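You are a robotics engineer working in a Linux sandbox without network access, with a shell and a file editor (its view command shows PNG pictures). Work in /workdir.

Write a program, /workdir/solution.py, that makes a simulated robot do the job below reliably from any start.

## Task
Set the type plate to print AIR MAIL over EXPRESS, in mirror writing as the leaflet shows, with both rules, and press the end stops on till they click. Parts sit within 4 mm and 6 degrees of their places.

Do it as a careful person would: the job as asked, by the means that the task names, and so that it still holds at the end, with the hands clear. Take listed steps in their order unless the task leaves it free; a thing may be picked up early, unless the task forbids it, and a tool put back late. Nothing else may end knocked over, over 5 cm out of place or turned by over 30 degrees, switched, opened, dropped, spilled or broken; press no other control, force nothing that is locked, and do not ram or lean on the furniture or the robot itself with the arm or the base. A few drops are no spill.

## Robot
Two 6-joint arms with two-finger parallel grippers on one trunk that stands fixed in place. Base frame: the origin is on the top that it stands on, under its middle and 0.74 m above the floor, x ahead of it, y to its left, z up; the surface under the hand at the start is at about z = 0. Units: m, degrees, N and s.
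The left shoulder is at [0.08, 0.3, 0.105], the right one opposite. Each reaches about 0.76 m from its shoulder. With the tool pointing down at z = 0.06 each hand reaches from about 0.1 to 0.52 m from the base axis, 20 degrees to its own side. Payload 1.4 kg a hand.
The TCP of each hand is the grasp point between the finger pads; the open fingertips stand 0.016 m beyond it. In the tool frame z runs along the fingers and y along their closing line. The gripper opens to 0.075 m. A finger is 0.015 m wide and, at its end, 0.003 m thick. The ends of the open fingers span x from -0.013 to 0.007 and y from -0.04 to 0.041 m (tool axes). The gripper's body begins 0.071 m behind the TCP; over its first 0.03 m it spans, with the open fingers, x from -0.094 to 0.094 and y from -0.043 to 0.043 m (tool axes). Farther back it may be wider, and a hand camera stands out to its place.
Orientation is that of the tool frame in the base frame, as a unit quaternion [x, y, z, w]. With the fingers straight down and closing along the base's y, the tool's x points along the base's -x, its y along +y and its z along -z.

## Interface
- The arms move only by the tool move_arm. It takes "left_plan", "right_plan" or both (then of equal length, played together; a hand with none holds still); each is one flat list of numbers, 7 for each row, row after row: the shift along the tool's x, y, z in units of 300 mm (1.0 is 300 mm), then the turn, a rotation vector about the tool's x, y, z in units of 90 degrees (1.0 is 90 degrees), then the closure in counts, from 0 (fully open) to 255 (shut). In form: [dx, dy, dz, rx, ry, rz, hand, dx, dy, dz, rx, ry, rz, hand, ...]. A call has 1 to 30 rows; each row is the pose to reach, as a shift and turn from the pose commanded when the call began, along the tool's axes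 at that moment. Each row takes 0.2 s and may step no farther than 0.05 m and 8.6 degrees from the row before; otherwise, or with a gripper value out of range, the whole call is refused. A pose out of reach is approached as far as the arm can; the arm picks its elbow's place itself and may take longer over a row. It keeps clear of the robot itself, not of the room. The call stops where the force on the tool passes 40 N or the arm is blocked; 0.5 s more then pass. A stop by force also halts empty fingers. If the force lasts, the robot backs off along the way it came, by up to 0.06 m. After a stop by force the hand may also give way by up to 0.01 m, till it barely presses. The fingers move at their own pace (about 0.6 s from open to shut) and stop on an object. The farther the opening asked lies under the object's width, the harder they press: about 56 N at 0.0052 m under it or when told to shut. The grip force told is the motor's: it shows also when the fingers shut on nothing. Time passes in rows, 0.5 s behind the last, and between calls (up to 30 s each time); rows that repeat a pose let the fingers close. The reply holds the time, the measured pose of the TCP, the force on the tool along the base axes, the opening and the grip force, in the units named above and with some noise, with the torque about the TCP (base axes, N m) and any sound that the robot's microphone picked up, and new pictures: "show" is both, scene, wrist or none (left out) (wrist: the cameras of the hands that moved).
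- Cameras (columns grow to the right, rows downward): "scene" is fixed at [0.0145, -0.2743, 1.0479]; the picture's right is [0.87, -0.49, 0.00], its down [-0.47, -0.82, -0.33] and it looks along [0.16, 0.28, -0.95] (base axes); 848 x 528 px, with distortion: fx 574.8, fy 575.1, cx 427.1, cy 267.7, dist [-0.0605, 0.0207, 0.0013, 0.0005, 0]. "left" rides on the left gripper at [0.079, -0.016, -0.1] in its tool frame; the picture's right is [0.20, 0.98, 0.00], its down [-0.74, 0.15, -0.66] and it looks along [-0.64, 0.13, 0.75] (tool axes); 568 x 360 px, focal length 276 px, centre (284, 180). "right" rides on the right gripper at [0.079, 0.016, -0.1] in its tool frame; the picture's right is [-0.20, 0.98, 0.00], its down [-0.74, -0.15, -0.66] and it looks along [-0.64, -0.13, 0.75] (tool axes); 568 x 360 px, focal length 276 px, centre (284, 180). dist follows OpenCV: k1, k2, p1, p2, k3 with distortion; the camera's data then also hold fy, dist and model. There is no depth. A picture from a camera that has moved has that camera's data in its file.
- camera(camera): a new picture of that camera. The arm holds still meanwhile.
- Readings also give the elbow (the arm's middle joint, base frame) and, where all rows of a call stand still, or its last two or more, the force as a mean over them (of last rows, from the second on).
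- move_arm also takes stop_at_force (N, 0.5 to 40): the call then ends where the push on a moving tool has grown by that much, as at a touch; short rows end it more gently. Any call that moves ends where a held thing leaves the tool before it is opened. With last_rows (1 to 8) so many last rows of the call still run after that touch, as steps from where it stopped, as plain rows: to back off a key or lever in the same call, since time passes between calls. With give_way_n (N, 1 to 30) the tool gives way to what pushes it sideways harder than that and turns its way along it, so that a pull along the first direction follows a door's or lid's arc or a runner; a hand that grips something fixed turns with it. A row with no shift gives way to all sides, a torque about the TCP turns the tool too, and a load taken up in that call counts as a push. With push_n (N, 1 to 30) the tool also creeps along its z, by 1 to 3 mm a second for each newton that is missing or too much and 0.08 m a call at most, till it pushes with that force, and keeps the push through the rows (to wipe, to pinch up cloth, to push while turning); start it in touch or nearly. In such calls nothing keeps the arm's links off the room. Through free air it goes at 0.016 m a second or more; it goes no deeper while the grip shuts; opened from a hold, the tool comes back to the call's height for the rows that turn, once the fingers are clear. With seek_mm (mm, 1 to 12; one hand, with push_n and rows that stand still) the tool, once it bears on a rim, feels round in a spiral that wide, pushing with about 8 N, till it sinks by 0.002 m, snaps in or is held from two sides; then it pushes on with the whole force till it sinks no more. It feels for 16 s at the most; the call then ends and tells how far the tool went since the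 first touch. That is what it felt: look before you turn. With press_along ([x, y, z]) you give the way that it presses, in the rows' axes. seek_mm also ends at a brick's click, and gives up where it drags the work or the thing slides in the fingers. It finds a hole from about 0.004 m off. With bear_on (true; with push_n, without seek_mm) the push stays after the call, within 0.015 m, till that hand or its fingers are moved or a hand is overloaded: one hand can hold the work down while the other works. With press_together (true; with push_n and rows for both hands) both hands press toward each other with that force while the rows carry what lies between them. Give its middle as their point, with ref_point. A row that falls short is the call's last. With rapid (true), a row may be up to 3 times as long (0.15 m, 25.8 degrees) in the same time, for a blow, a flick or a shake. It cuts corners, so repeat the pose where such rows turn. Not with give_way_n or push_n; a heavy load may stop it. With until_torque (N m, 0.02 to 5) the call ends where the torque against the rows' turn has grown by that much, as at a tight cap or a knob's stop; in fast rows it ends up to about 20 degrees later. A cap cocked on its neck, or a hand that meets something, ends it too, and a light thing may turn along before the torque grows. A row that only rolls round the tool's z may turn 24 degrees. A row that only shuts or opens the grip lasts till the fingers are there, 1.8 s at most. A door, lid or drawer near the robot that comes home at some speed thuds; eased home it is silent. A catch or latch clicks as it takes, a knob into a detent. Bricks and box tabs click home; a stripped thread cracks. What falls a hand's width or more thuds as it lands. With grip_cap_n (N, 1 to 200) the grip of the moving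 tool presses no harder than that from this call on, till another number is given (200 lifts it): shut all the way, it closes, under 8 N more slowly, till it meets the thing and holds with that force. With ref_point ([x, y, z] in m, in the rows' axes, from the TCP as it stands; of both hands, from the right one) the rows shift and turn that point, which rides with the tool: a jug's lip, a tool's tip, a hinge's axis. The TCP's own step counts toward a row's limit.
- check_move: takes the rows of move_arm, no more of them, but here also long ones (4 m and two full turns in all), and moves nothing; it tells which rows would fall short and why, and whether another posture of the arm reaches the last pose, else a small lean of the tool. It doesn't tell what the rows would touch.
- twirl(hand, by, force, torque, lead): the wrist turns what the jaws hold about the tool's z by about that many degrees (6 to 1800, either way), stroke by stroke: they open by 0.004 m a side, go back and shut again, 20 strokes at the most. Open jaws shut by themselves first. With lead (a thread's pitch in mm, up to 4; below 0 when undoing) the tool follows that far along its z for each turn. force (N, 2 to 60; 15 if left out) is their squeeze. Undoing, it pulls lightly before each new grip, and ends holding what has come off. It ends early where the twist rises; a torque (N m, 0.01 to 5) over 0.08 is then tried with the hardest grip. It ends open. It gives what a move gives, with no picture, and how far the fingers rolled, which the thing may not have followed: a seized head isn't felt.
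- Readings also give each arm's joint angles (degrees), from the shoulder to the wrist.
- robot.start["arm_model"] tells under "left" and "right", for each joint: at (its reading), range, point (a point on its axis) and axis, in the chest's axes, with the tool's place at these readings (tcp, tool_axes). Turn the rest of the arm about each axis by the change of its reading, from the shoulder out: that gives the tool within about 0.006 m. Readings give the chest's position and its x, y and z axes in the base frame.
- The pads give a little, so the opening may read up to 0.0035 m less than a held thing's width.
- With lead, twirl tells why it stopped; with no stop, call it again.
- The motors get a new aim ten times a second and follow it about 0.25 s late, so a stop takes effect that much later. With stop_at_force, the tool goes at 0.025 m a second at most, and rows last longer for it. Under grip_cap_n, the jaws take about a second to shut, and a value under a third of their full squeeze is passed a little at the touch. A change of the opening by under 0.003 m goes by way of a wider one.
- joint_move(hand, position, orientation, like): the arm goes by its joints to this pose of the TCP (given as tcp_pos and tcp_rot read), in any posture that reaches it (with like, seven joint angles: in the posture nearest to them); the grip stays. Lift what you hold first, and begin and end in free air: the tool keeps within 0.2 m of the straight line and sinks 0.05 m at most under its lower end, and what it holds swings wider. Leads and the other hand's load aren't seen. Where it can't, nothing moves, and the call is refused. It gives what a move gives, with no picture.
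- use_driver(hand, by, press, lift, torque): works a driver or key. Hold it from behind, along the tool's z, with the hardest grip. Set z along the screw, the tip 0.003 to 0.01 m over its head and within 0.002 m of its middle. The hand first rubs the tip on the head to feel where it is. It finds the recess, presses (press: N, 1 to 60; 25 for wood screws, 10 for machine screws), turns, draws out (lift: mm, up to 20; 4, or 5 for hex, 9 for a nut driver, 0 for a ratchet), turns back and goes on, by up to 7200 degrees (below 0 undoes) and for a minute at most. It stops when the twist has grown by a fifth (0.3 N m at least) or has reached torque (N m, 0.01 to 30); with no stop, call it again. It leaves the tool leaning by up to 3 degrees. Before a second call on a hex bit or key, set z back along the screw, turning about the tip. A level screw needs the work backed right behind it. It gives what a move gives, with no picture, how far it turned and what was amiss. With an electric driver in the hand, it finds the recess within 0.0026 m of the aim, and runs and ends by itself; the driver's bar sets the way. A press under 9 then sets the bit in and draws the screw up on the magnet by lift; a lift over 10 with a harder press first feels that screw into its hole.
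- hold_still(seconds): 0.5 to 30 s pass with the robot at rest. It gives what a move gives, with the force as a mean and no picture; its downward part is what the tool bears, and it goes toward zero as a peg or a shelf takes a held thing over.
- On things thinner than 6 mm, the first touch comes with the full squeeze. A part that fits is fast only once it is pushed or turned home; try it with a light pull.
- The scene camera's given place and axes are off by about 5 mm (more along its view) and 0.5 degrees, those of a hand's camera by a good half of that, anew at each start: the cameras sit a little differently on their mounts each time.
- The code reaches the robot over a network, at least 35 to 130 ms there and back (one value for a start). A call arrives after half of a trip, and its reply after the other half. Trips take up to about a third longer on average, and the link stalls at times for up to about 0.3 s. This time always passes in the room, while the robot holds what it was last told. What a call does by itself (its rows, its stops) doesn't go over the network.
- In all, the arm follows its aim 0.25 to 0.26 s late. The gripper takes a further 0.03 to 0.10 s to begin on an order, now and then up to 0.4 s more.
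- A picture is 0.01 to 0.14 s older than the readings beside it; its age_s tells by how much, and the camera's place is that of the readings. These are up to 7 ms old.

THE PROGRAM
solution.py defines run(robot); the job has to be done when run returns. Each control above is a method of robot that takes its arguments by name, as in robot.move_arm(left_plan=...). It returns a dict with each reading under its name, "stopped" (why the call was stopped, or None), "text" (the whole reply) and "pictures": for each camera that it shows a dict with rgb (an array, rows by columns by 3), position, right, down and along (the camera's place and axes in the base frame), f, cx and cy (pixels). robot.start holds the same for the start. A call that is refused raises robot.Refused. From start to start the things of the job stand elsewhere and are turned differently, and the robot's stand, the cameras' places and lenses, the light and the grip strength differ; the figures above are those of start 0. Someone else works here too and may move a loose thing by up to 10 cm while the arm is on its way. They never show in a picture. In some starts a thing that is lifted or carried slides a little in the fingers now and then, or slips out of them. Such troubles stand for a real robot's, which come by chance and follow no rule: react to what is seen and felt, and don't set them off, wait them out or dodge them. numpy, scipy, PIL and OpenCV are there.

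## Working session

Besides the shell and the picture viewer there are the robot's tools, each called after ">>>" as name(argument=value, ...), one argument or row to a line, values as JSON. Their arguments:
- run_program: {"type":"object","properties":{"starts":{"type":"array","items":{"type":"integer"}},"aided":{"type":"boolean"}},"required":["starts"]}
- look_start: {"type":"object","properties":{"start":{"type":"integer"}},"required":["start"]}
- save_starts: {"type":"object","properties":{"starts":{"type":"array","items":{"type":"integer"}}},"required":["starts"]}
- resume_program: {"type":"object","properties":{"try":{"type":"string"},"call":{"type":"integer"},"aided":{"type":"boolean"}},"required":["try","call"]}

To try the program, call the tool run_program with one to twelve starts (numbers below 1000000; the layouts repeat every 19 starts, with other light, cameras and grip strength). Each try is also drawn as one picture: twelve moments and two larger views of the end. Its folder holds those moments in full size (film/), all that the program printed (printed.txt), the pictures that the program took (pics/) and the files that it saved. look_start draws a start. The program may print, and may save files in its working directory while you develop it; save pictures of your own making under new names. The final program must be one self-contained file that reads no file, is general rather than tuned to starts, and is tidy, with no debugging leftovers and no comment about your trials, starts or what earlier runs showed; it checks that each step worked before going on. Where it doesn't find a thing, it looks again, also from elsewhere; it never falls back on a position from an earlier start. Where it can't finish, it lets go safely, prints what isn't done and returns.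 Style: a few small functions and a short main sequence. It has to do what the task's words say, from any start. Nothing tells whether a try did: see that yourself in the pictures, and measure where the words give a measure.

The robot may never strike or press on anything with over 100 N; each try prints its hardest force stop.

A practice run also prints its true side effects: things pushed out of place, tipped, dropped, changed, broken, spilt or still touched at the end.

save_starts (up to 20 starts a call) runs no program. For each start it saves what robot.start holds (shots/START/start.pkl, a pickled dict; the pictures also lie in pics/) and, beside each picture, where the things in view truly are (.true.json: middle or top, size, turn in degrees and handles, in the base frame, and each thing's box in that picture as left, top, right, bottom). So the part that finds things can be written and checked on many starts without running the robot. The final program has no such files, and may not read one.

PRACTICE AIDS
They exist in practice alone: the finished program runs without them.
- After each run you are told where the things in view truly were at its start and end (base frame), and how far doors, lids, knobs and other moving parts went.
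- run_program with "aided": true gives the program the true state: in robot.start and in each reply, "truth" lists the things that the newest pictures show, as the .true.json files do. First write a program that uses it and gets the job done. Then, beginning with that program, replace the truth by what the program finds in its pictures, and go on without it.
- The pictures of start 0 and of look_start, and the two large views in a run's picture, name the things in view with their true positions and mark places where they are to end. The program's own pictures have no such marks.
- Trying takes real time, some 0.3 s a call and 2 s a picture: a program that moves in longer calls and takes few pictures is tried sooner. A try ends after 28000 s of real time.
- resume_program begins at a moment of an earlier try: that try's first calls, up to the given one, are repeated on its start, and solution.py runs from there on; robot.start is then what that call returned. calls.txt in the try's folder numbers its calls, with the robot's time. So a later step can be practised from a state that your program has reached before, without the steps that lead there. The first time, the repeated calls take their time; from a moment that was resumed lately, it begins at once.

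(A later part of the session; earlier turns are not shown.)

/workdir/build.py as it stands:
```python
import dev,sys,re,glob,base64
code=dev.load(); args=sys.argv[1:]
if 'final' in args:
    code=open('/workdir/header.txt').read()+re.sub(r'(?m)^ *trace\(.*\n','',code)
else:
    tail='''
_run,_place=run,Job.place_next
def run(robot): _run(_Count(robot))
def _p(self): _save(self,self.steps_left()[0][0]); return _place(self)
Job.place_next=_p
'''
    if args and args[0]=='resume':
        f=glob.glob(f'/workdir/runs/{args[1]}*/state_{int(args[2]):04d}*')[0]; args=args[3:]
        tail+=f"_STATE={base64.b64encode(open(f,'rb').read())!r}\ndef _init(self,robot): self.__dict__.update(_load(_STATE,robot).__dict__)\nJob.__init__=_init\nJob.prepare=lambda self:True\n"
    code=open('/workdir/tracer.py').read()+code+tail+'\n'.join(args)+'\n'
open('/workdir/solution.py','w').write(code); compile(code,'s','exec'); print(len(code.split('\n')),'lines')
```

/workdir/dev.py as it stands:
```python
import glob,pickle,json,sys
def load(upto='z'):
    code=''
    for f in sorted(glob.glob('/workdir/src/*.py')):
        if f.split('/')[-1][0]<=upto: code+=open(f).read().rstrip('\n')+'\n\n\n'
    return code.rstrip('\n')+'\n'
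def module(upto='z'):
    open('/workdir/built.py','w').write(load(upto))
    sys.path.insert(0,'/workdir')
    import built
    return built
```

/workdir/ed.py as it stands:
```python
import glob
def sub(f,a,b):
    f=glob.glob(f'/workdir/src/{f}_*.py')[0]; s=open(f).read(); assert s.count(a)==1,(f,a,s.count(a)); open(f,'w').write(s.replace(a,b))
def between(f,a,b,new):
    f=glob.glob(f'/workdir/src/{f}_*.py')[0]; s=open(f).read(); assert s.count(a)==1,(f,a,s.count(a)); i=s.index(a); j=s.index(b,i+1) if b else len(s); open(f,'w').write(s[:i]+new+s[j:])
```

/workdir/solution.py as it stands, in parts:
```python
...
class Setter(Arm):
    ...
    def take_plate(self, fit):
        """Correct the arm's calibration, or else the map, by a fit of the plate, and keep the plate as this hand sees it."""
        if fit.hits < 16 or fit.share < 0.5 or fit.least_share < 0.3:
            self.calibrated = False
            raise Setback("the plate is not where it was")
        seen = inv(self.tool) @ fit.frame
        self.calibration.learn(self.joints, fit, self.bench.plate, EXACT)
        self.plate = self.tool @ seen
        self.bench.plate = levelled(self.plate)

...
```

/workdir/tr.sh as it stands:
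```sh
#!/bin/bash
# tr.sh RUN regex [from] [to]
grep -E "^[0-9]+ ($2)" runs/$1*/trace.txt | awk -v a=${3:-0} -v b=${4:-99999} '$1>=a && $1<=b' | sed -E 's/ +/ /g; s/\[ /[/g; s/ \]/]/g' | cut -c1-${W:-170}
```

```bash
cd /workdir; cat src/i_plan.py
```

```text
# ---------------------------------------------------------------- choosing grips and paths

HOVER, TIP_HEIGHT, FINGER_GAP = 50 * MM, 11 * MM, 8 * MM
REGRIP_COST, TOO_COSTLY = 1.0, 20.0
EASY_REACH, REMOTE = 0.58, 0.62
LEANS = (-30, -15, 0, 15, 25, 35, 45, 50, 54)
ROLL, ROLLING_GRIPS = 72 * DEG, [(0, 42), (0, 50), (180, -30), (180, -22)]
SKEWS = np.radians([0, -15, 15, -28, 28, -40, 40])
PAD = np.array([[7, 0, -20], [7, 0, 16], [-5.5, 0, 16], [-37.4, 0, -20]]) * MM
# Balls round the hand, in the tool frame; points of the right hand, and how far they keep from a post of the robot.
HAND_POINTS = np.array([[0, 0, 0], [-30, 0, -40], [85, 0, -112], [-40, 0, -85]]) * MM
HAND_RADII = np.array([28, 45, 35, 58]) * MM
POST_POINTS = np.array([[0, 0, 0], [-30, 0, -40], [105, 23, -107], [-28, 0, -80]]) * MM
POST_DISTANCES = np.array([75, 80, 66, 130]) * MM
HAND_FLANKS = np.array(list(itertools.product(range(-90, 107, 28), (-44, 44), (-76, -105)))) * MM
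BOARD_SLOPE, TUCKED_REACH = 0.15, 0.29
RAKE_POINTS = np.array(list(itertools.product(range(-80, 81, 10), (-5, 5), (0, 23)))) * MM
RAKE_GAP, RAKE_HEIGHT, STROKES = 12 * MM, 6 * MM, np.array([50, 75, 100, 140, 190]) * MM


@dataclass(eq=False)
class Grip:
    """The tool's pose in the frame of a part, the width held, and whether it serves to "set", "roll" or "rake"."""
    tool: np.ndarray
    width: float
    cost: float = 0.0
    use: str = None
    middle: np.ndarray = None

    def swing(self, skew):
        """How a part moves that lies askew between the pads when they shut."""
        return shift(*self.middle) @ flat_pose(0, 0, skew) @ shift(*-self.middle)

    def opening(self, skew):
        return self.width + 2 * FINGER_GAP + 30 * MM * np.tan(np.abs(skew))


@dataclass
class Move:
    """A pick; the part is then set in the plate, rolled over, used as a rake, or put on the table for a new grip."""
    cost: float
    arm: Arm
    part: Part
    frame: np.ndarray
    grip: Grip
    skew: float
    goal: np.ndarray
    use: str
    toppled: bool

    def tool(self, frame):
        """Where the hand takes the part from this pose."""
        return frame @ self.grip.swing(self.skew) @ self.grip.tool


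def pad_pose(lean):
    """Tool pose at which the pads lie over the middle of a part, their tips above the rim of a channel."""
    tool = tool_pose((0, 0, 0), 0, lean)
    outline = apply(tool, np.linspace(PAD[:-1], PAD[1:], 40).reshape(-1, 3))
    height = TIP_HEIGHT - outline[:, 2].min()
    touching = outline[outline[:, 2] + height <= BODY, 0]
    return shift(-(touching.min() + touching.max()) / 2, 0, height) @ tool


@lru_cache(maxsize=None)
def grips_for(kind):
    """A rule is set held off its middle, so that the camera sees one end; a block, a little away from its neighbour."""
    grips, shape, block = [], SHAPES[kind], kind in BLOCK_KINDS
    offsets = (-30, -68, 68) if kind == "rule" else (0,)
    for quarter, lean, offset in itertools.product(range(0, 4, 1 if block else 2), LEANS, offsets):
        side = flat_pose(0, 0, quarter * np.pi / 2)
        middle = apply(side, [(offset - 6 * (block and lean > 45)) * MM, 0, 0]) - [3 * MM * (block and quarter % 2 == 0), 0, 0]
        cost = 0.3 * ((lean - 12) / 30) ** 2 + 0.8 * (lean > 45) + 0.6 * (offset != offsets[0])
        sets = quarter % 2 == 0 and offset == offsets[0] and 15 * block <= lean <= (45 if kind == "rule" else 35)
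        use = "set" if sets else "rake" if (quarter, lean, offset) == (0, 35, -68) else None
        grips.append(Grip(shift(*middle) @ side @ pad_pose(lean * DEG), 2 * shape.half[1 - quarter % 2], cost, use, middle))
    for heading, lean in ROLLING_GRIPS * block:
        tool = tool_pose(UP * shape.height / 2, heading * DEG, lean * DEG) @ shift(-1 * MM, 0, -14 * MM)
        grips.append(Grip(tool, 2 * shape.half[1], 0.4, "roll", np.zeros(3)))
    return grips


def tipped(kind):
    """Pose of a part that has been rolled forward so far that it falls on its next face."""
    frame = pose(turn((0, ROLL, 0)))
    return raised(frame, -apply(frame, SHAPES[kind].corners)[:, 2].min())


def drawn_back(tools, height):
    """Raised by that much and, where the fingers lean far forward, also backed off, so as to stay within reach."""
    tools = raised(tools, height)
    tools[..., :2, 3] -= 0.5 * height * tools[..., :2, 2] * (tools[..., 2:3, 2] > -np.cos(40 * DEG))
    return tools


def squeeze(room, comfort):
    """A cost that is nought with comfortable room, one with none, and grows fast beyond."""
    return np.clip(1 - room / comfort, 0, None) ** 3


def arm_balls(side, tools, joints):
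    """Middles and radii of balls round the hand, the wrist's motor and the forearm."""
    swing, pitch = joints[..., 0], joints[..., 1:4].sum(-1)
    outward = np.stack([np.cos(swing) * np.sin(pitch), np.sin(swing) * np.sin(pitch), np.cos(pitch)], -1)
    wrist = apply(tools, -(TOOL_OFFSET @ TOOL_AXES)[None])
    forearm = wrist + (arm_root(side) - wrist) * [[0.2, 0.2, 0], [0.4, 0.4, 0]]
    points = np.concatenate([apply(tools, HAND_POINTS), wrist + 0.06 * outward[..., None, :], forearm], -2)
    return points, np.append(HAND_RADII, [0.04] * 3)


def board_room(bench, points, radii):
    """Distance of some balls from the boards, which lean backward."""
    return (map_value(bench.tall_room, points) + BOARD_SLOPE * points[..., 2] - radii).min(-1)


def post_distances(side, points):
    """Distances from the arm's own axis, from the trunk and, less some room, from the other arm's axis."""
    posts = (arm_root(side), 0), (np.zeros(3), 0), (arm_root(-side), 30 * MM)
    return np.min([np.linalg.norm((points - post)[..., :2], axis=-1) - more for post, more in posts], 0)


def pose_cost(arm, bench, tools, board_comfort=30 * MM, edge_cost=1.5):
    """How near a stack of tool poses comes to the joints' limits, the robot itself, the boards and the table's edge."""
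    joints = arm.calibration.joints(tools)
    cost = np.where(joint_room(joints) < 1.5 * DEG, 1e3, 3 * squeeze(joint_room(joints), 16 * DEG))
    posts = post_distances(arm.side, apply(tools, POST_POINTS * [1, -arm.side, 1])) - POST_DISTANCES
    points, radii = arm_balls(arm.side, tools, joints)
    if arm.held:
        load = apply(tools @ arm.hold, arm.held.shape.outline)
        posts = np.concatenate([posts, post_distances(arm.side, load) - 55 * MM], -1)
        points, radii = np.concatenate([points, load], -2), np.append(radii, np.zeros(load.shape[-2]))
    overhang = np.minimum(radii - map_value(bench.table_room, points), post_distances(arm.side, points) + radii - TUCKED_REACH)
    cost += edge_cost * np.clip(overhang.max(-1) / (30 * MM), 0, 1)
    return cost + 3 * squeeze(posts.min(-1), 25 * MM) + 3 * squeeze(board_room(bench, points, radii), board_comfort)


def grip_cost(arm, bench, frames, grip, but=None, skews=0.0, in_plate=False):
    """Cost of holding a part so, in each of a stack of poses, and of lifting it from there."""
    tools = frames @ grip.tool
    cost = grip.cost + np.maximum(pose_cost(arm, bench, tools), pose_cost(arm, bench, drawn_back(tools, HOVER)))
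    for tool, penalty in [failure for other, *failure in bench.failures if other is arm]:
        alike = (tools[..., :3, :3] * tool[:3, :3]).sum((-1, -2)) > 1 + 2 * np.cos(8 * DEG)
        cost += penalty * (alike & (np.linalg.norm(tools[..., :3, 3] - tool[:3, 3], axis=-1) < 18 * MM))
    camera = apply(tools, np.array([[75, 0, -100]]) * MM)
    cost += 3 * squeeze(np.minimum(bench.room(camera, but), camera[..., 2])[..., 0] - 22 * MM, 12 * MM)
    if in_plate:
        return cost
    across = np.multiply.outer(grip.opening(skews) / 2 + 3 * MM, [[0, 1, 0], [0, -1, 0]] * 3)
    fingers = across + np.repeat([[0, 0, 12], [-15, 0, 0], [-35, 0, -20]], 2, 0) * MM
    return cost + 3 * squeeze(bench.room(apply(tools, fingers), but).min(-1) - 7 * MM, 8 * MM)


def picking_costs(arm, bench, part, grip):
    """Cost of a grip for each frame in which the part looks the same, and for each skew."""
    skews = SKEWS[:{"rule": None, "stop": 1}.get(part.kind, 3)]
    frames, halfway = (part.alike()[:, None] @ [grip.swing(share * skew) for skew in skews] for share in (1, 0.5))
    swept = bench.room(apply(np.array([frames, halfway]), part.shape.outline), part).min((0, -1))
    return grip_cost(arm, bench, frames, grip, part, skews) + (skews != 0) * (0.5 + 3 * np.abs(skews) + 5 * squeeze(swept, 20 * MM))


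def last_move(bench, arm, grip, kind, use, aim):
    """Cost and goal of the move that sets a part in a slot, rakes another one near with it, or rolls it over."""
    if grip.use != use:
        return np.inf, None
    if use == "set":
        return grip_cost(arm, bench, bench.plate @ aim[None], grip, in_plate=True)[0], bench.plate @ aim
    if use == "rake":
        return plan_stroke(arm, bench, aim, grip)[:2]
    frames, room = bench.free_frames(kind)
    goals = frames @ shift(-10 * MM) @ tipped(kind)
    cost = grip_cost(arm, bench, goals, grip) + lying_cost(bench, frames, room)
    return cost.min(), goals.reshape(-1, 4, 4)[cost.argmin()]


def plan_move(bench, arms, parts, use, aim):
    """The first move on the cheapest way of one of these like parts to its last move, with up to two regrips.

    A part that is remote or has fallen on the plate is always put down first.
    """
    kind = parts[0].kind
    ways = [(arm, grip) for arm in arms for grip in grips_for(kind)]
    ending, goals = zip(*[last_move(bench, arm, grip, kind, use, aim) for arm, grip in ways])
    ending = np.array(ending)
    picking = [np.array([picking_costs(arm, bench, part, grip) for arm, grip in ways]) for part in parts]
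    staging, spots = np.full(len(ways), np.inf), [None] * len(ways)
    directs = [ending + (np.inf if part.astray or remoteness(arms, part) > REMOTE else 0) for part in parts]
    if min((costs[..., 0].min(1) + direct).min() for costs, direct in zip(picking, directs)) > ending.min() + REGRIP_COST:
        staging, spots = staging_costs(bench, ways, kind, ending)
    moves = []
    for part, costs, direct in zip(parts, picking, directs):
        regrip = staging + REGRIP_COST * (1 + part.regrips)
        total = costs + regrip[:, None, None]
        total[..., 0] = costs[..., 0] + np.minimum(direct, regrip)[:, None]
        way, alike, skew = np.unravel_index(total.argmin(), total.shape)
        arm, grip = ways[way]
        end = (goals[way], use) if skew == 0 and direct[way] <= regrip[way] else (spots[way], None)
        moves.append(Move(total.min(), arm, part, part.alike()[alike], grip, SKEWS[skew], *end, use == "roll"))
    return min(moves, key=lambda move: move.cost)


def lying_cost(bench, frames, room):
    return 2 * squeeze(room - 15 * MM, 25 * MM) + 0.3 * np.linalg.norm(frames[..., :2, 3] - bench.plate[:2, 3], axis=-1)


def staging_costs(bench, ways, kind, ending):
    """For each way to hold a part: the cost of going on by way of a spot on the table, and the best spot."""
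    frames, room = bench.free_frames(kind)
    if not len(frames):
        return np.full(len(ways), np.inf), [None] * len(ways)
    holding = np.array([grip_cost(arm, bench, frames, grip) for arm, grip in ways])
    lying = lying_cost(bench, frames, room)
    onward = ending
    for _ in range(2):
        value = (holding + onward[:, None, None]).min(0)
        value = np.min([np.roll(value, 12 * k // SHAPES[kind].turns, 1) for k in range(SHAPES[kind].turns)], 0)
        via = (holding + lying + value).reshape(len(ways), -1)
        onward = np.minimum(ending, via.min(1) + REGRIP_COST)
    return via.min(1), frames.reshape(-1, 4, 4)[via.argmin(1)]


def swept(part, point, way):
    """Where a part ends that is pushed along this way at a point: a block squares up, a rule swings about its far end."""
    before, heading = 2.1 * (part.place - point), np.arctan2(way[1], way[0])
    swing = wrap(heading - yaw_of(part.frame), np.pi / 2)
    if part.kind == "rule":
        swing = np.angle(complex(*(before - way)[:2]) / complex(*before[:2]))
    return shift(*point + way) @ flat_pose(0, 0, swing) @ shift(*-point) @ part.frame


def raking_frames(part, point, way):
    """Poses of a rule that lies on its side behind a point of a part, face toward it, its end sloping down."""
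    behind = min(((point - apply(part.frame, part.shape.outline)) @ unit(way)).max(), 17 * MM)
    start = flat_pose(*point[:2], np.arctan2(way[1], way[0])) @ shift(-behind - RAKE_GAP, 0, RAKE_HEIGHT)
    frames = []
    for side, slope, beyond in itertools.product((1, -1), np.radians([18, 24, 30]), (10 * MM, 18 * MM)):
        rotation = turn(UP * side * np.pi / 2) @ turn((0, slope, 0)) @ turn((side * 84 * DEG, 0, 0))
        frames.append(start @ pose(rotation, (0, side * beyond, 0)) @ shift(-80 * MM, side * 5 * MM, -BODY))
    return frames


def arm_distance(arms, points):
    """How far these points lie from the axis of the nearer arm."""
    return np.min([np.linalg.norm((points - arm_root(arm.side))[..., :2], axis=-1) for arm in arms], 0)


def near_end(arms, part):
    """The middle of a part or, of a rule, a point near the end that is nearer to these arms."""
    ends = apply(part.frame, np.outer([-1, 1], [55 * MM * (part.kind == "rule"), 0, 0]))
    return ends[arm_distance(arms, ends).argmin()]


def remoteness(arms, part):
    return arm_distance(arms, near_end(arms, part))


def out_of_reach(arms, bench, part):
    """Whether a part lies so far off that it is easier to sweep it nearer than to pick it."""
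    picking = (picking_costs(arm, bench, part, grip).min() for arm in arms for grip in grips_for(part.kind))
    sweeping = (plan_stroke(arm, bench, part, grip)[0] for arm in arms for grip in grips_for("rule") if grip.use == "rake")
    return remoteness(arms, part) > REMOTE and min(picking) > min(sweeping) + 2 * REGRIP_COST


def plan_stroke(arm, bench, part, grip):
    """The best stroke to sweep a part nearer: its cost, the rule's first pose, its way, and where the part ends."""
    point = near_end([arm], part)
    headings = polar(arm.side, shift(*point))[0] + np.radians(range(-80, 81, 10))
    ways = np.array([turn(UP * heading) @ (-length, 0, 0) for heading in headings for length in STROKES])
    shares = np.linspace(0, 1, 7)
    path = np.array([[swept(part, point, share * way) for way in ways] for share in shares[1:]])
    outline = apply(path, part.shape.outline)
    room = np.minimum(bench.room(outline, part), map_value(bench.table_room, outline) - 20 * MM).min(-1)
    cost = 30 * np.maximum(arm_distance([arm], point + ways) - EASY_REACH, 0)
    cost += 6 * squeeze(room.min(0), 20 * MM) + 3 * squeeze(room[-1], 70 * MM)
    rakes = np.array([raking_frames(part, point, way) for way in ways])
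    stroke = np.array([[shift(*share * (way + RAKE_GAP * unit(way))) for way in ways] for share in shares])[:, :, None] @ rakes
    points = np.concatenate([apply(stroke, RAKE_POINTS), apply(stroke @ grip.tool, HAND_FLANKS)], -2)
    room = np.minimum(bench.room(points, part).min(0), box_distance(points[0], part.frame, part.shape.hull)).min(-1)
    cost = cost[:, None] + 6 * squeeze(room, 16 * MM) + grip_cost(arm, bench, stroke[::3], grip, in_plate=True).max(0)
    way, rake = np.unravel_index(cost.argmin(), cost.shape)
    return cost.min(), rakes[way, rake], ways[way] + RAKE_GAP * unit(ways[way]), path[-1, way]


def polar(side, tool):
    """A tool pose as swing, radius, height, heading against the swing, and tilt."""
    out = tool[:3, 3] - arm_root(side)
    swing, heading = np.arctan2(out[1], out[0]), yaw_of(tool @ np.diag([-1.0, 1, -1, 1]))
    tilt = turn_vector(turn(-UP * heading) @ tool[:3, :3] @ np.diag([-1.0, 1, -1]))
    return np.array([swing, np.hypot(*out[:2]), tool[2, 3], wrap(heading - swing), *tilt])


def from_polar(side, numbers):
    swing, radius, height, heading = numbers[:4]
    place = arm_root(side) * [1, 1, 0] + [radius * np.cos(swing), radius * np.sin(swing), height]
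    return pose(turn(UP * (swing + heading)) @ turn(numbers[4:]) @ np.diag([-1.0, 1, -1]), place)


def follow(arm, route):
    """Closely spaced poses along a route that is given in polar numbers, raised where the load would swing low."""
    poses = []
    for a, b in zip(route, route[1:]):
        change = b - a
        length = np.linalg.norm(change[:3] * [max(a[1], b[1]), 1, 1])
        count = int(max(length / (29 * MM), np.linalg.norm([change[0] + change[3], *change[4:]]) / (7.2 * DEG))) + 1
        poses += [from_polar(arm.side, a + change * (k + 1) / count) for k in range(count)]
    poses = np.array(poses)
    if arm.held:
        poses[:-1, 2, 3] += np.maximum(HOVER - apply(poses[:-1] @ arm.hold, arm.held.shape.hull)[..., 2].min(-1), 0)
    return poses


def plan_path(arm, bench, goal):
    """Poses round the arm's axis to the goal, drawn in or out for the swing as far as it takes to keep clear."""
    first, last = polar(arm.side, arm.tool), polar(arm.side, goal)
    paths = [follow(arm, [first, last])]
    if pose_cost(arm, bench, paths[0], 90 * MM).max() < 0.3:
        return paths[0]
    for radius, shares in itertools.product((0.225, 0.28, 0.34, 0.42), ([0, 1], [0, 0.7], [0.3, 1], [0.3, 0.7])):
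        corners = first + np.outer(shares, last - first)
        corners[:, 1], corners[:, 5] = radius, corners[:, 5].clip(-30 * DEG, 0)
        paths.append(follow(arm, [first, *corners, last]))
    return min(paths, key=lambda path: (pose_cost(arm, bench, path) + 0.3 * pose_cost(arm, bench, path, 90 * MM) + 0.08).sum())


def plan_look(arm, bench, point, height, aside=0.0, back=0.0):
    """Cost and pose for a steep look at a point, if possible turned aside and drawn back by that much."""
    swing = polar(arm.side, shift(*point))[0]
    options = np.array(list(itertools.product(np.radians(range(-105, 106, 15)), np.radians([-20, 0, 15, 30, 45]),
                                              (0, 0.04, 0.08, 0.13, 0.18))))
    tools = np.array([tool_pose(point, swing + heading, lean) for heading, lean, _ in options])
    tools[:, :2, 3] -= options[:, 2:] * np.column_stack([np.cos(swing + options[:, 0]), np.sin(swing + options[:, 0])])
    tools[:, 2, 3] = height
    cost = pose_cost(arm, bench, tools, edge_cost=9) + np.abs(options - [aside, 0, back]) @ [0.4, 0.6, 6]
    return cost.min(), tools[cost.argmin()]


def tucked_pose(side, swing):
    return from_polar(side, [swing, 0.225, 0.14, 0, 0, -25 * DEG, 0])


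def parking_swing(arm, bench, widest):
    """How far the tucked arm can swing outward before it nears a board or wall."""
    swings = arm.side * np.arange(0, widest + DEG, 5 * DEG)
    tools = np.array([tucked_pose(arm.side, swing) for swing in swings])
    room = board_room(bench, *arm_balls(arm.side, tools, inverse(arm.side, tools)))
    return swings[max(0, np.cumprod(room > 50 * MM).sum() - 1)]
```

```bash
cd /workdir; cp -r src src_bak6; python3 - <<'E'
from ed import *
sub('j', 'if fit.hits < 16 or fit.share < 0.5 or fit.least_share < 0.3:', 'if fit.hits < 16 or fit.share < (0.4 if fit.hits > 60 else 0.5) or fit.least_share < 0.3:')
E
python3 build.py; wc solution.py
```

```text
2082 lines
  2081  13149 105283 solution.py
```

>>> run_program(
  starts=[35,54,73,30],
)

```text
start 35: the program ran to its end; ended at 1516 s after 788 calls; force stops 0; side effects: none; picture: runs/059_start35/film.png
truly, at the start (base frame, m): type plate middle [0.49, 0.032, 0.011], turned 91.0 degrees; letter a type block middle [0.206, 0.236, 0.012], turned -17.0 degrees; letter i type block middle [0.455, 0.239, 0.012], turned 77.0 degrees; letter r type block middle [0.153, 0.02, 0.012], turned 70.0 degrees; blank type block middle [0.811, -0.113, 0.01], turned 24.0 degrees; letter m type block middle [0.31, -0.005, 0.012], turned 78.0 degrees; letter a type block middle [0.078, 0.15, 0.012], turned 82.0 degrees; letter i type block middle [0.255, -0.174, 0.012], turned 149.0 degrees; letter l type block middle [0.201, 0.09, 0.012], turned 147.0 degrees; letter e type block middle [0.368, 0.077, 0.012], turned 161.0 degrees; letter x type block middle [0.476, 0.184, 0.012], turned -173.0 degrees; letter p type block middle [0.655, 0.223, 0.012], turned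 -165.0 degrees; letter r type block middle [0.132, 0.172, 0.012], turned -152.0 degrees; letter e type block middle [0.269, 0.043, 0.012], turned 105.0 degrees; letter s type block middle [0.705, 0.012, 0.012], turned -3.0 degrees; letter s type block middle [0.592, -0.215, 0.012], turned -141.0 degrees
truly, at the end (base frame, m): type plate middle [0.49, 0.032, 0.011], turned 91.0 degrees; letter a type block middle [0.462, 0.114, 0.021], turned 91.0 degrees; letter i type block middle [0.465, -0.006, 0.021], turned -89.0 degrees; letter r type block middle [0.463, 0.074, 0.021], turned 91.0 degrees; blank type block middle [0.463, 0.054, 0.019], turned -89.0 degrees; letter m type block middle [0.464, 0.034, 0.021], turned 91.0 degrees; letter a type block middle [0.465, 0.014, 0.021], turned 91.0 degrees; letter i type block middle [0.462, 0.094, 0.021], turned 91.0 degrees; letter l type block middle [0.465, -0.028, 0.021], turned 91.0 degrees; letter e type block middle [0.516, 0.025, 0.021], turned 91.0 degrees; letter x type block middle [0.515, 0.085, 0.021], turned 91.0 degrees; letter p type block middle [0.515, 0.065, 0.021], turned 91.0 degrees; letter r type block middle [0.516, 0.045, 0.021], turned 91.0 degrees; letter e type block middle [0.515, 0.105, 0.021], turned 91.0 degrees; letter s type block middle [0.517, -0.015, 0.021], turned 92.0 degrees; letter s type block middle [0.516, 0.005, 0.021], turned -89.0 degrees
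Setback: the part is out of reach.
Setback: the part is not the one expected.
The plate is set.

start 54: the program ran to its end; ended at 1570 s after 853 calls; force stops 0; side effects: none; picture: runs/059_start54/film.png
truly, at the start (base frame, m): type plate middle [0.49, 0.032, 0.011], turned 91.0 degrees; letter a type block middle [0.206, 0.236, 0.012], turned -17.0 degrees; letter i type block middle [0.455, 0.239, 0.012], turned 77.0 degrees; letter r type block middle [0.153, 0.02, 0.012], turned 70.0 degrees; blank type block middle [0.811, -0.113, 0.01], turned 24.0 degrees; letter m type block middle [0.31, -0.005, 0.012], turned 78.0 degrees; letter a type block middle [0.078, 0.15, 0.012], turned 82.0 degrees; letter i type block middle [0.255, -0.174, 0.012], turned 149.0 degrees; letter l type block middle [0.201, 0.09, 0.012], turned 147.0 degrees; letter e type block middle [0.368, 0.077, 0.012], turned 161.0 degrees; letter x type block middle [0.476, 0.184, 0.012], turned -173.0 degrees; letter p type block middle [0.655, 0.223, 0.012], turned -165.0 degrees; letter r type block middle [0.132, 0.172, 0.012], turned -152.0 degrees; letter e type block middle [0.269, 0.043, 0.012], turned 105.0 degrees; letter s type block middle [0.705, 0.012, 0.012], turned -3.0 degrees; letter s type block middle [0.592, -0.215, 0.012], turned -141.0 degrees
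truly, at the end (base frame, m): type plate middle [0.49, 0.032, 0.011], turned 91.0 degrees; letter a type block middle [0.463, 0.114, 0.021], turned 91.0 degrees; letter i type block middle [0.465, -0.006, 0.021], turned -89.0 degrees; letter r type block middle [0.463, 0.074, 0.021], turned 91.0 degrees; blank type block middle [0.463, 0.054, 0.019], turned -89.0 degrees; letter m type block middle [0.464, 0.034, 0.021], turned 91.0 degrees; letter a type block middle [0.464, 0.014, 0.021], turned 91.0 degrees; letter i type block middle [0.462, 0.094, 0.021], turned 91.0 degrees; letter l type block middle [0.465, -0.026, 0.021], turned 91.0 degrees; letter e type block middle [0.516, 0.025, 0.021], turned 91.0 degrees; letter x type block middle [0.515, 0.085, 0.021], turned 91.0 degrees; letter p type block middle [0.515, 0.065, 0.021], turned 91.0 degrees; letter r type block middle [0.516, 0.045, 0.021], turned 91.0 degrees; letter e type block middle [0.515, 0.105, 0.021], turned 91.0 degrees; letter s type block middle [0.517, -0.016, 0.021], turned 92.0 degrees; letter s type block middle [0.517, 0.005, 0.021], turned -89.0 degrees
Setback: the hand does not get to the part.
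Setback: the part has moved.
Setback: the part is not where it was.
Setback: the part is not the one expected.
Setback: the part has slipped out.
Setback: the part is not the one expected.
Setback: the part is not the one expected.
Setback: the part is not the one expected.
Setback: the way down is blocked.
Setback: the part has slipped out.
Setback: the hand does not get to the part.
The plate is set.

start 73: the program ran to its end; ended at 494 s after 237 calls; force stops 0; side effects: none; picture: runs/059_start73/film.png
truly, at the start (base frame, m): type plate middle [0.49, 0.032, 0.011], turned 91.0 degrees; letter a type block middle [0.206, 0.236, 0.012], turned -17.0 degrees; letter i type block middle [0.455, 0.239, 0.012], turned 77.0 degrees; letter r type block middle [0.153, 0.02, 0.012], turned 70.0 degrees; blank type block middle [0.811, -0.113, 0.01], turned 24.0 degrees; letter m type block middle [0.31, -0.005, 0.012], turned 78.0 degrees; letter a type block middle [0.078, 0.15, 0.012], turned 82.0 degrees; letter i type block middle [0.255, -0.174, 0.012], turned 149.0 degrees; letter l type block middle [0.201, 0.09, 0.012], turned 147.0 degrees; letter e type block middle [0.368, 0.077, 0.012], turned 161.0 degrees; letter x type block middle [0.476, 0.184, 0.012], turned -173.0 degrees; letter p type block middle [0.655, 0.223, 0.012], turned -165.0 degrees; letter r type block middle [0.132, 0.172, 0.012], turned -152.0 degrees; letter e type block middle [0.269, 0.043, 0.012], turned 105.0 degrees; letter s type block middle [0.705, 0.012, 0.012], turned -3.0 degrees; letter s type block middle [0.592, -0.215, 0.012], turned -141.0 degrees
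truly, at the end (base frame, m): type plate middle [0.49, 0.032, 0.011], turned 91.0 degrees; letter a type block middle [0.133, 0.278, 0.012], turned -8.0 degrees; letter i type block middle [0.455, 0.239, 0.012], turned 77.0 degrees; letter r type block middle [0.463, 0.074, 0.021], turned 91.0 degrees; blank type block middle [0.464, 0.054, 0.019], turned -89.0 degrees; letter m type block middle [0.464, 0.034, 0.021], turned 91.0 degrees; letter a type block middle [0.463, 0.114, 0.021], turned 91.0 degrees; letter i type block middle [0.462, 0.094, 0.021], turned 91.0 degrees; letter l type block middle [0.201, 0.09, 0.012], turned 147.0 degrees; letter e type block middle [0.368, 0.077, 0.012], turned 161.0 degrees; letter x type block middle [0.476, 0.184, 0.012], turned -173.0 degrees; letter p type block middle [0.655, 0.223, 0.012], turned -165.0 degrees; letter r type block middle [0.132, 0.172, 0.012], turned -152.0 degrees; letter e type block middle [0.269, 0.043, 0.012], turned 105.0 degrees; letter s type block middle [0.705, 0.012, 0.012], turned -3.0 degrees; letter s type block middle [0.592, -0.215, 0.012], turned -141.0 degrees
Setback: the part is not the one expected.
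Setback: the part is out of reach.
Setback: the part is out of reach.
Setback: the part is out of reach.
Setback: the part is out of reach.
Setback: the part is out of reach.
Setback: the part is out of reach.
Setback: the part is out of reach.
Setback: the part is out of reach.
Setback: the part is out of reach.
Setback: the part is out of reach.
Setback: the part is out of reach.
Setback: the part is out of reach.
Setback: the part is out of reach.
Setback: the part is out of reach.
Setback: the part is out of reach.
Setback: the part is out of reach.
Setback: the part is out of reach.
Setback: the part is out of reach.
Setback: the part is out of reach.
Setback: the part is out of reach.
Setback: the part is out of reach.
Setback: the part is out of reach.
Setback: the part is out of reach.
Setback: the part is out of reach.
Not set: A, I, L, E, X, P, R, E, S, S, rule, rule, stop, stop

start 30: the program ran to its end; ended at 793 s after 464 calls; force stops 0; side effects: none; picture: runs/059_start30/film.png
truly, at the start (base frame, m): type plate middle [0.431, -0.205, 0.011], turned -45.0 degrees; letter a type block middle [0.547, -0.308, 0.012], turned 6.0 degrees; letter i type block middle [0.31, -0.285, 0.012], turned 112.0 degrees; letter r type block middle [0.504, 0.02, 0.012], turned 153.0 degrees; blank type block middle [0.646, -0.107, 0.01], turned -73.0 degrees; letter m type block middle [0.16, -0.184, 0.012], turned -41.0 degrees; letter a type block middle [0.193, 0.023, 0.012], turned 92.0 degrees; letter i type block middle [0.362, -0.315, 0.012], turned -161.0 degrees; letter l type block middle [0.423, -0.035, 0.012], turned -65.0 degrees; letter e type block middle [0.614, -0.322, 0.012], turned 99.0 degrees; letter x type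 block middle [0.142, 0.08, 0.012], turned -98.0 degrees; letter p type block middle [0.622, -0.204, 0.012], turned -143.0 degrees; letter r type block middle [0.236, -0.005, 0.012], turned 119.0 degrees; letter e type block middle [0.263, -0.08, 0.012], turned -31.0 degrees; letter s type block middle [0.643, -0.389, 0.012], turned 99.0 degrees; letter s type block middle [0.488, -0.089, 0.012], turned 20.0 degrees
truly, at the end (base frame, m): type plate middle [0.431, -0.205, 0.011], turned -45.0 degrees; letter a type block middle [0.437, -0.174, 0.021], turned -45.0 degrees; letter i type block middle [0.423, -0.16, 0.021], turned 135.0 degrees; letter r type block middle [0.421, -0.232, 0.021], turned -45.0 degrees; blank type block middle [0.466, -0.202, 0.019], turned 135.0 degrees; letter m type block middle [0.451, -0.188, 0.021], turned -45.0 degrees; letter a type block middle [0.508, -0.245, 0.021], turned -45.0 degrees; letter i type block middle [0.494, -0.23, 0.021], turned 135.0 degrees; letter l type block middle [0.409, -0.146, 0.021], turned -45.0 degrees; letter e type block middle [0.407, -0.218, 0.021], turned -45.0 degrees; letter x type block middle [0.45, -0.26, 0.021], turned 135.0 degrees; letter p type block middle [0.436, -0.246, 0.021], turned -45.0 degrees; letter r type block middle [0.48, -0.217, 0.021], turned -45.0 degrees; letter e type block middle [0.464, -0.274, 0.021], turned -45.0 degrees; letter s type block middle [0.379, -0.189, 0.021], turned 135.0 degrees; letter s type block middle [0.393, -0.204, 0.021], turned -45.0 degrees
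The plate is set.
```

```bash
cd /workdir; ls runs/059_start73 | tr '\n' ' '; echo; W=170 ./tr.sh 059_start73 "move|setback|plan|seek" | cut -c1-190 | head -50
```

```text
calls.txt film film.png log.pkl pics printed.txt solution.py state_0018_A.z state_0036_A.z state_0051_A.z state_0069_I.z state_0087_R.z state_0109_blank.z state_0152_blank.z state_0168_blank.z state_0189_M.z state_0208_A.z state_0214_A.z state_0215_A.z state_0216_A.z state_0217_A.z state_0218_A.z state_0219_A.z state_0220_A.z state_0221_A.z state_0222_A.z state_0223_A.z state_0224_A.z state_0225_A.z state_0226_A.z state_0227_A.z state_0228_A.z state_0229_A.z state_0230_A.z state_0231_A.z state_0232_A.z state_0233_A.z state_0234_A.z state_0235_A.z state_0236_A.z texts.txt trace.txt 
15 move A cost 1.12 left (0.079,0.145,85) lean 15 w 20 mid 0 skew 0 None spot (0.300,0.135,120)
16 move A cost 1.21 left (0.079,0.145,85) lean 0 w 20 mid 0 skew 0 None spot (0.300,0.135,120)
17 move A cost 1.23 left (0.079,0.145,85) lean 0 w 20 mid 0 skew 0 None spot (0.210,-0.045,120)
18 move A cost 1.25 left (0.079,0.145,85) lean 25 w 20 mid 0 skew 0 None spot (0.300,0.135,120)
19 move A cost 1.26 left (0.079,0.145,85) lean 15 w 20 mid 0 skew 0 None spot (0.300,-0.090,180)
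20 move A cost 1.29 left (0.206,0.231,-15) lean 15 w 20 mid 0 skew 0 None spot (0.300,-0.090,180)
21 setback the part is not the one expected
23 move A cost 1.60 left (0.079,0.145,85) lean -15 w 20 mid 0 skew 0 None spot (0.300,0.135,120)
24 move A cost 1.61 left (0.079,0.145,85) lean -15 w 20 mid 0 skew 0 None spot (0.300,0.135,150)
32 move A cost 0.05 left (0.300,0.135,150) lean 15 w 28 mid 3 skew 0 set spot None
59 move I cost 0.11 left (0.256,-0.177,150) lean 25 w 28 mid 3 skew 0 set spot None
86 move R cost 0.11 left (0.153,0.016,70) lean 25 w 28 mid 3 skew 0 set spot None
122 move rule cost 3.91 right (0.336,0.218,26) lean 35 w 10 mid 68 skew 0 rake spot (0.805,-0.042,-62)
123 seek R t=214.7 rule(0.336,0.218,26) 82 1.00 [7. -1.1 0. 0. 0. 0.6]
130 plan R t=221.8 2.47 (0.832,-0.185,86) [-181.3 89.1 0.] (0.640,-0.031,64)
132 seek R t=230.6 blank(0.811,-0.115,25) 39 0.89 [-7. -5.6 -0. 0. 0. 2.2]
134 plan R t=230.6 2.33 (0.829,-0.192,85) [-180.6 90.5 0.] (0.639,-0.036,63)
136 seek R t=234.4 blank(0.809,-0.122,26) 43 0.98 [0.1 -0. -0. 0. 0. -0.2]
154 move blank cost 3.69 left (0.647,-0.029,-25) lean 45 w 28 mid 3 skew 0 None spot (0.345,-0.090,0)
155 seek L t=317.6 blank(0.647,-0.029,-25) 44 1.00 [-1.1 -2.7 -0. 0. 0. 0.]
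163 move blank cost 0.11 left (0.344,-0.091,180) lean 25 w 28 mid 3 skew 0 set spot None
199 move M cost 0.11 left (0.308,-0.007,80) lean 25 w 28 mid 3 skew 0 set spot None
229 move A cost 18.64 left (0.132,0.280,-5) lean -15 w 28 mid 3 skew 15 None spot (0.345,0.180,-120)
230 move A cost 21.15 left (0.132,0.280,-5) lean -30 w 28 mid 3 skew 0 None spot (0.345,0.180,-120)
231 setback the part is out of reach
233 move A cost 21.13 left (0.132,0.280,-5) lean -30 w 28 mid 3 skew 0 None spot (0.345,0.000,60)
234 setback the part is out of reach
236 move A cost 21.13 left (0.132,0.280,-5) lean -30 w 28 mid 3 skew 0 None spot (0.345,0.000,60)
237 setback the part is out of reach
239 move A cost 21.13 left (0.132,0.280,-5) lean -30 w 28 mid 3 skew 0 None spot (0.345,0.000,60)
240 setback the part is out of reach
242 move A cost 21.13 left (0.132,0.280,-5) lean -30 w 28 mid 3 skew 0 None spot (0.345,0.000,60)
243 setback the part is out of reach
245 move A cost 21.13 left (0.132,0.280,-5) lean -30 w 28 mid 3 skew 0 None spot (0.345,0.000,60)
246 setback the part is out of reach
248 move A cost 21.13 left (0.132,0.280,-5) lean -30 w 28 mid 3 skew 0 None spot (0.345,0.000,60)
249 setback the part is out of reach
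251 move A cost 21.13 left (0.132,0.280,-5) lean -30 w 28 mid 3 skew 0 None spot (0.345,0.000,60)
252 setback the part is out of reach
254 move A cost 21.13 left (0.132,0.280,-5) lean -30 w 28 mid 3 skew 0 None spot (0.345,0.000,60)
255 setback the part is out of reach
257 move A cost 21.13 left (0.132,0.280,-5) lean -30 w 28 mid 3 skew 0 None spot (0.345,0.000,60)
258 setback the part is out of reach
260 move A cost 21.13 left (0.132,0.280,-5) lean -30 w 28 mid 3 skew 0 None spot (0.345,0.000,60)
261 setback the part is out of reach
263 move A cost 21.13 left (0.132,0.280,-5) lean -30 w 28 mid 3 skew 0 None spot (0.345,0.000,60)
264 setback the part is out of reach
266 move A cost 21.13 left (0.132,0.280,-5) lean -30 w 28 mid 3 skew 0 None spot (0.345,0.000,60)
267 setback the part is out of reach
269 move A cost 21.13 left (0.132,0.280,-5) lean -30 w 28 mid 3 skew 0 None spot (0.345,0.000,60)
```

View /workdir/runs/059_start73/film.png

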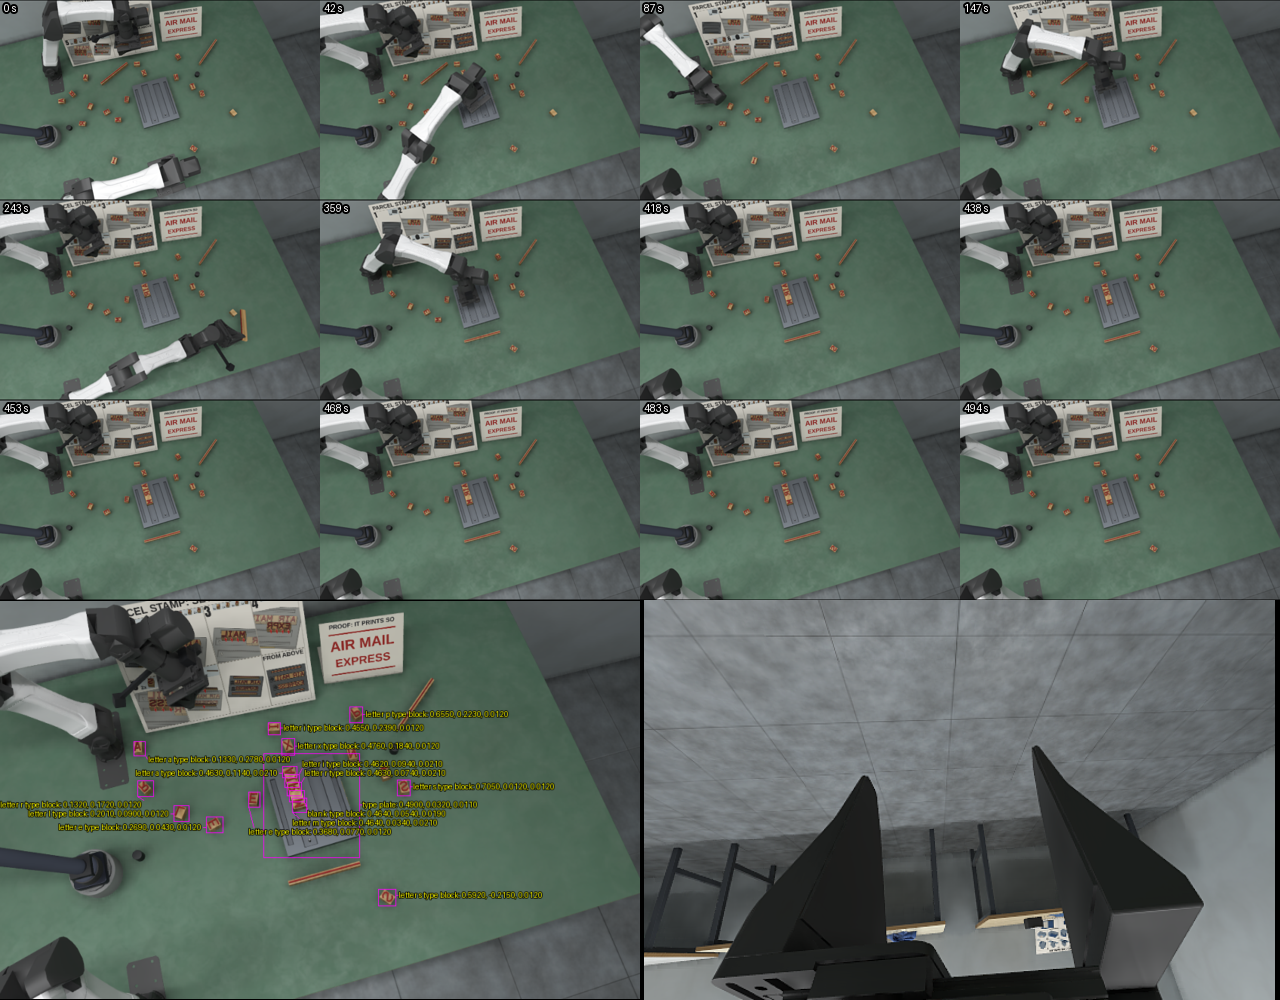

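```bash
cd /workdir; W=150 ./tr.sh 059_start54 "move|setback" | cut -c1-150 | head -70; grep -n "ARM_FOOT\|def arm_root" -A1 src/*.py | head -20
```

```text
15 move A cost 1.12 left (0.077,0.148,80) lean 15 w 20 mid 0 skew 0 None spot (0.300,0.135,120)
16 move A cost 1.20 left (0.204,0.233,-15) lean 15 w 20 mid 0 skew 0 None spot (0.300,-0.090,180)
24 move A cost 0.07 left (0.300,-0.091,-180) lean 15 w 28 mid 3 skew 0 set spot None
54 move I cost 0.11 left (0.252,-0.175,150) lean 25 w 28 mid 3 skew 0 set spot None
84 move R cost 0.11 left (0.151,0.018,70) lean 25 w 28 mid 3 skew 0 set spot None
111 move rule cost 3.74 right (0.336,0.218,26) lean 35 w 10 mid 68 skew 0 rake spot (0.800,-0.043,-62)
143 move blank cost 2.25 left (0.633,-0.039,-25) lean 45 w 28 mid 3 skew 0 None spot (0.345,-0.090,0)
151 setback the hand does not get to the part
155 move blank cost 3.74 right (0.642,-0.037,-25) lean 50 w 20 mid 6 skew 0 None spot (0.345,-0.090,0)
161 setback the part has moved
163 move blank cost 3.68 right (0.636,-0.042,-29) lean 45 w 28 mid 3 skew 15 None spot (0.345,-0.090,0)
166 setback the part is not where it was
168 move blank cost 4.14 right (0.636,-0.042,-29) lean 45 w 20 mid 0 skew 0 None spot (0.345,-0.090,0)
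170 setback the part is not the one expected
172 move rule cost 2.38 right (0.481,-0.134,0) lean 35 w 10 mid 68 skew 0 rake spot (0.595,0.018,-33)
179 setback the part has slipped out
185 move rule cost 3.39 right (0.474,-0.134,0) lean 15 w 10 mid 30 skew 0 None spot (0.435,-0.180,0)
193 move blank cost 3.18 right (0.640,-0.035,-25) lean 45 w 20 mid 0 skew -15 None spot (0.345,-0.090,0)
203 move blank cost 0.11 left (0.344,-0.090,180) lean 25 w 28 mid 3 skew 0 set spot None
204 setback the part is not the one expected
206 move blank cost 0.11 left (0.323,-0.126,165) lean 25 w 28 mid 3 skew 0 set spot None
207 setback the part is not the one expected
209 move on side cost 1.94 right (0.323,-0.126,165) lean 15 w 28 mid 3 skew 0 None spot (0.255,-0.090,-30)
210 setback the part is not the one expected
212 move blank cost 0.35 left (0.326,-0.126,165) lean 35 w 28 mid 3 skew 0 set spot None
239 move M cost 0.11 left (0.310,-0.005,80) lean 25 w 28 mid 3 skew 0 set spot None
269 move A cost 1.27 left (0.077,0.148,80) lean 0 w 20 mid 0 skew 0 None spot (0.345,0.180,150)
270 move A cost 1.32 left (0.077,0.148,80) lean 25 w 20 mid 0 skew 0 None spot (0.345,-0.045,-30)
271 move A cost 1.36 left (0.077,0.148,80) lean 0 w 20 mid 0 skew 0 None spot (0.345,0.180,150)
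272 move A cost 1.57 left (0.077,0.148,80) lean 15 w 20 mid 0 skew 0 None spot (0.345,0.180,-120)
273 move A cost 1.69 left (0.077,0.148,80) lean -15 w 20 mid 0 skew 0 None spot (0.300,0.135,150)
274 move A cost 1.77 left (0.077,0.148,80) lean -15 w 20 mid 0 skew 0 None spot (0.345,0.180,150)
275 move A cost 1.82 left (0.077,0.148,80) lean 35 w 20 mid 0 skew 0 None spot (0.345,-0.045,-30)
276 move A cost 2.18 right (0.077,0.148,80) lean -15 w 20 mid 0 skew 0 None spot (0.255,-0.045,60)
277 move A cost 2.43 left (0.077,0.148,80) lean -30 w 20 mid 0 skew 0 None spot (0.345,-0.045,-30)
278 move A cost 2.47 left (0.077,0.148,80) lean 15 w 20 mid 0 skew -15 None spot (0.345,0.180,150)
282 setback the way down is blocked
284 move A cost 2.50 left (0.074,0.148,83) lean 15 w 20 mid 0 skew 15 None spot (0.345,0.000,180)
285 move A cost 2.51 left (0.074,0.148,83) lean 15 w 20 mid 0 skew 15 None spot (0.345,0.000,0)
293 move A cost 0.11 right (0.344,-0.001,-0) lean 25 w 28 mid 3 skew 0 set spot None
323 move I cost 0.37 left (0.452,0.235,-105) lean 35 w 28 mid 3 skew 0 set spot None
353 move L cost 0.11 right (0.196,0.087,150) lean 25 w 28 mid 3 skew 0 set spot None
383 move E cost 0.36 left (0.263,0.041,105) lean 35 w 28 mid 3 skew 0 set spot None
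416 move X cost 0.35 left (0.473,0.180,-175) lean 35 w 28 mid 3 skew 0 set spot None
446 move P cost 2.12 left (0.651,0.219,-165) lean 45 w 28 mid 3 skew 0 None spot (0.345,0.000,90)
455 move P cost 0.35 left (0.345,-0.001,90) lean 35 w 28 mid 3 skew 0 set spot None
485 move R cost 1.54 left (0.127,0.170,-155) lean 0 w 28 mid 3 skew 0 None spot (0.345,0.180,150)
486 move R cost 1.55 left (0.127,0.170,-155) lean 15 w 28 mid 3 skew 0 None spot (0.345,0.000,90)
487 move R cost 1.63 left (0.127,0.170,-155) lean 0 w 28 mid 3 skew 0 None spot (0.345,0.000,-150)
488 move R cost 1.77 left (0.127,0.170,-155) lean 15 w 28 mid 3 skew 0 None spot (0.210,0.000,30)
489 move R cost 1.85 left (0.127,0.170,-155) lean 25 w 28 mid 3 skew 0 None spot (0.345,0.000,60)
490 move R cost 1.92 left (0.127,0.170,-155) lean -15 w 28 mid 3 skew 0 None spot (0.345,0.000,60)
491 move R cost 1.94 left (0.127,0.170,-155) lean -15 w 28 mid 3 skew 0 None spot (0.300,0.090,60)
499 move R cost 0.36 left (0.300,0.090,60) lean 35 w 28 mid 3 skew 0 set spot None
526 move E cost 0.39 left (0.365,0.075,160) lean 35 w 28 mid 3 skew 0 set spot None
556 move S cost 0.42 right (0.587,-0.218,40) lean 35 w 28 mid 3 skew 0 set spot None
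587 move rule cost 3.52 right (0.432,-0.177,0) lean 35 w 10 mid 68 skew 0 rake spot (0.663,0.067,-41)
619 move S cost 7.00 left (0.599,-0.002,-175) lean 45 w 20 mid 0 skew 15 None spot (0.480,-0.135,-120)
628 move S cost 0.36 right (0.480,-0.137,60) lean 35 w 28 mid 3 skew 0 set spot None
652 move rule cost 4.82 left (0.347,0.047,-90) lean 35 w 10 mid 68 skew 0 rake spot (0.737,0.101,55)
660 setback the part has slipped out
666 move rule cost 5.90 left (0.341,0.044,-90) lean 15 w 10 mid 30 skew 0 None spot (0.480,0.180,0)
674 move rule cost 5.26 left (0.480,0.180,-0) lean 35 w 10 mid 68 skew 0 rake spot (0.735,0.104,56)
706 move rule cost 3.30 left (0.774,0.254,6) lean 45 w 10 mid 68 skew 0 None spot (0.480,0.180,0)
716 move stop cost 4.53 left (0.710,0.106,-30) lean 50 w 21 mid 0 skew 0 None spot (0.480,-0.135,0)
724 setback the hand does not get to the part
728 move stop cost 6.56 left (0.711,0.109,-30) lean 50 w 21 mid 0 skew 0 None spot (0.480,-0.135,0)
737 move rule cost 0.01 left (0.346,0.000,90) lean 15 w 10 mid 30 skew 0 set spot None
755 move rule cost 1.23 left (0.480,0.180,-180) lean 45 w 10 mid 30 skew 0 set spot None
780 move stop cost 0.11 right (0.479,-0.139,-0) lean 25 w 21 mid 0 skew 0 set spot None
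src/b_kin.py:12:def arm_root(side):
src/b_kin.py-13-    return np.array([0.06, 0.3 * side, 0.105])
--
src/d_shapes.py:181:ARM_FOOT = box(0.07, 0.08, 0, 0.1) - [0.025, 0, 0]
src/d_shapes.py-182-FULL_OPENING = 75 * MM
--
src/h_bench.py:122:        boxes += [(shift(*arm_root(side)[:2]), ARM_FOOT) for side in SIDES.values()]
src/h_bench.py-123-        return any(box_distance(part.place, frame, hull) < 8 * MM for frame, hull in boxes)
```

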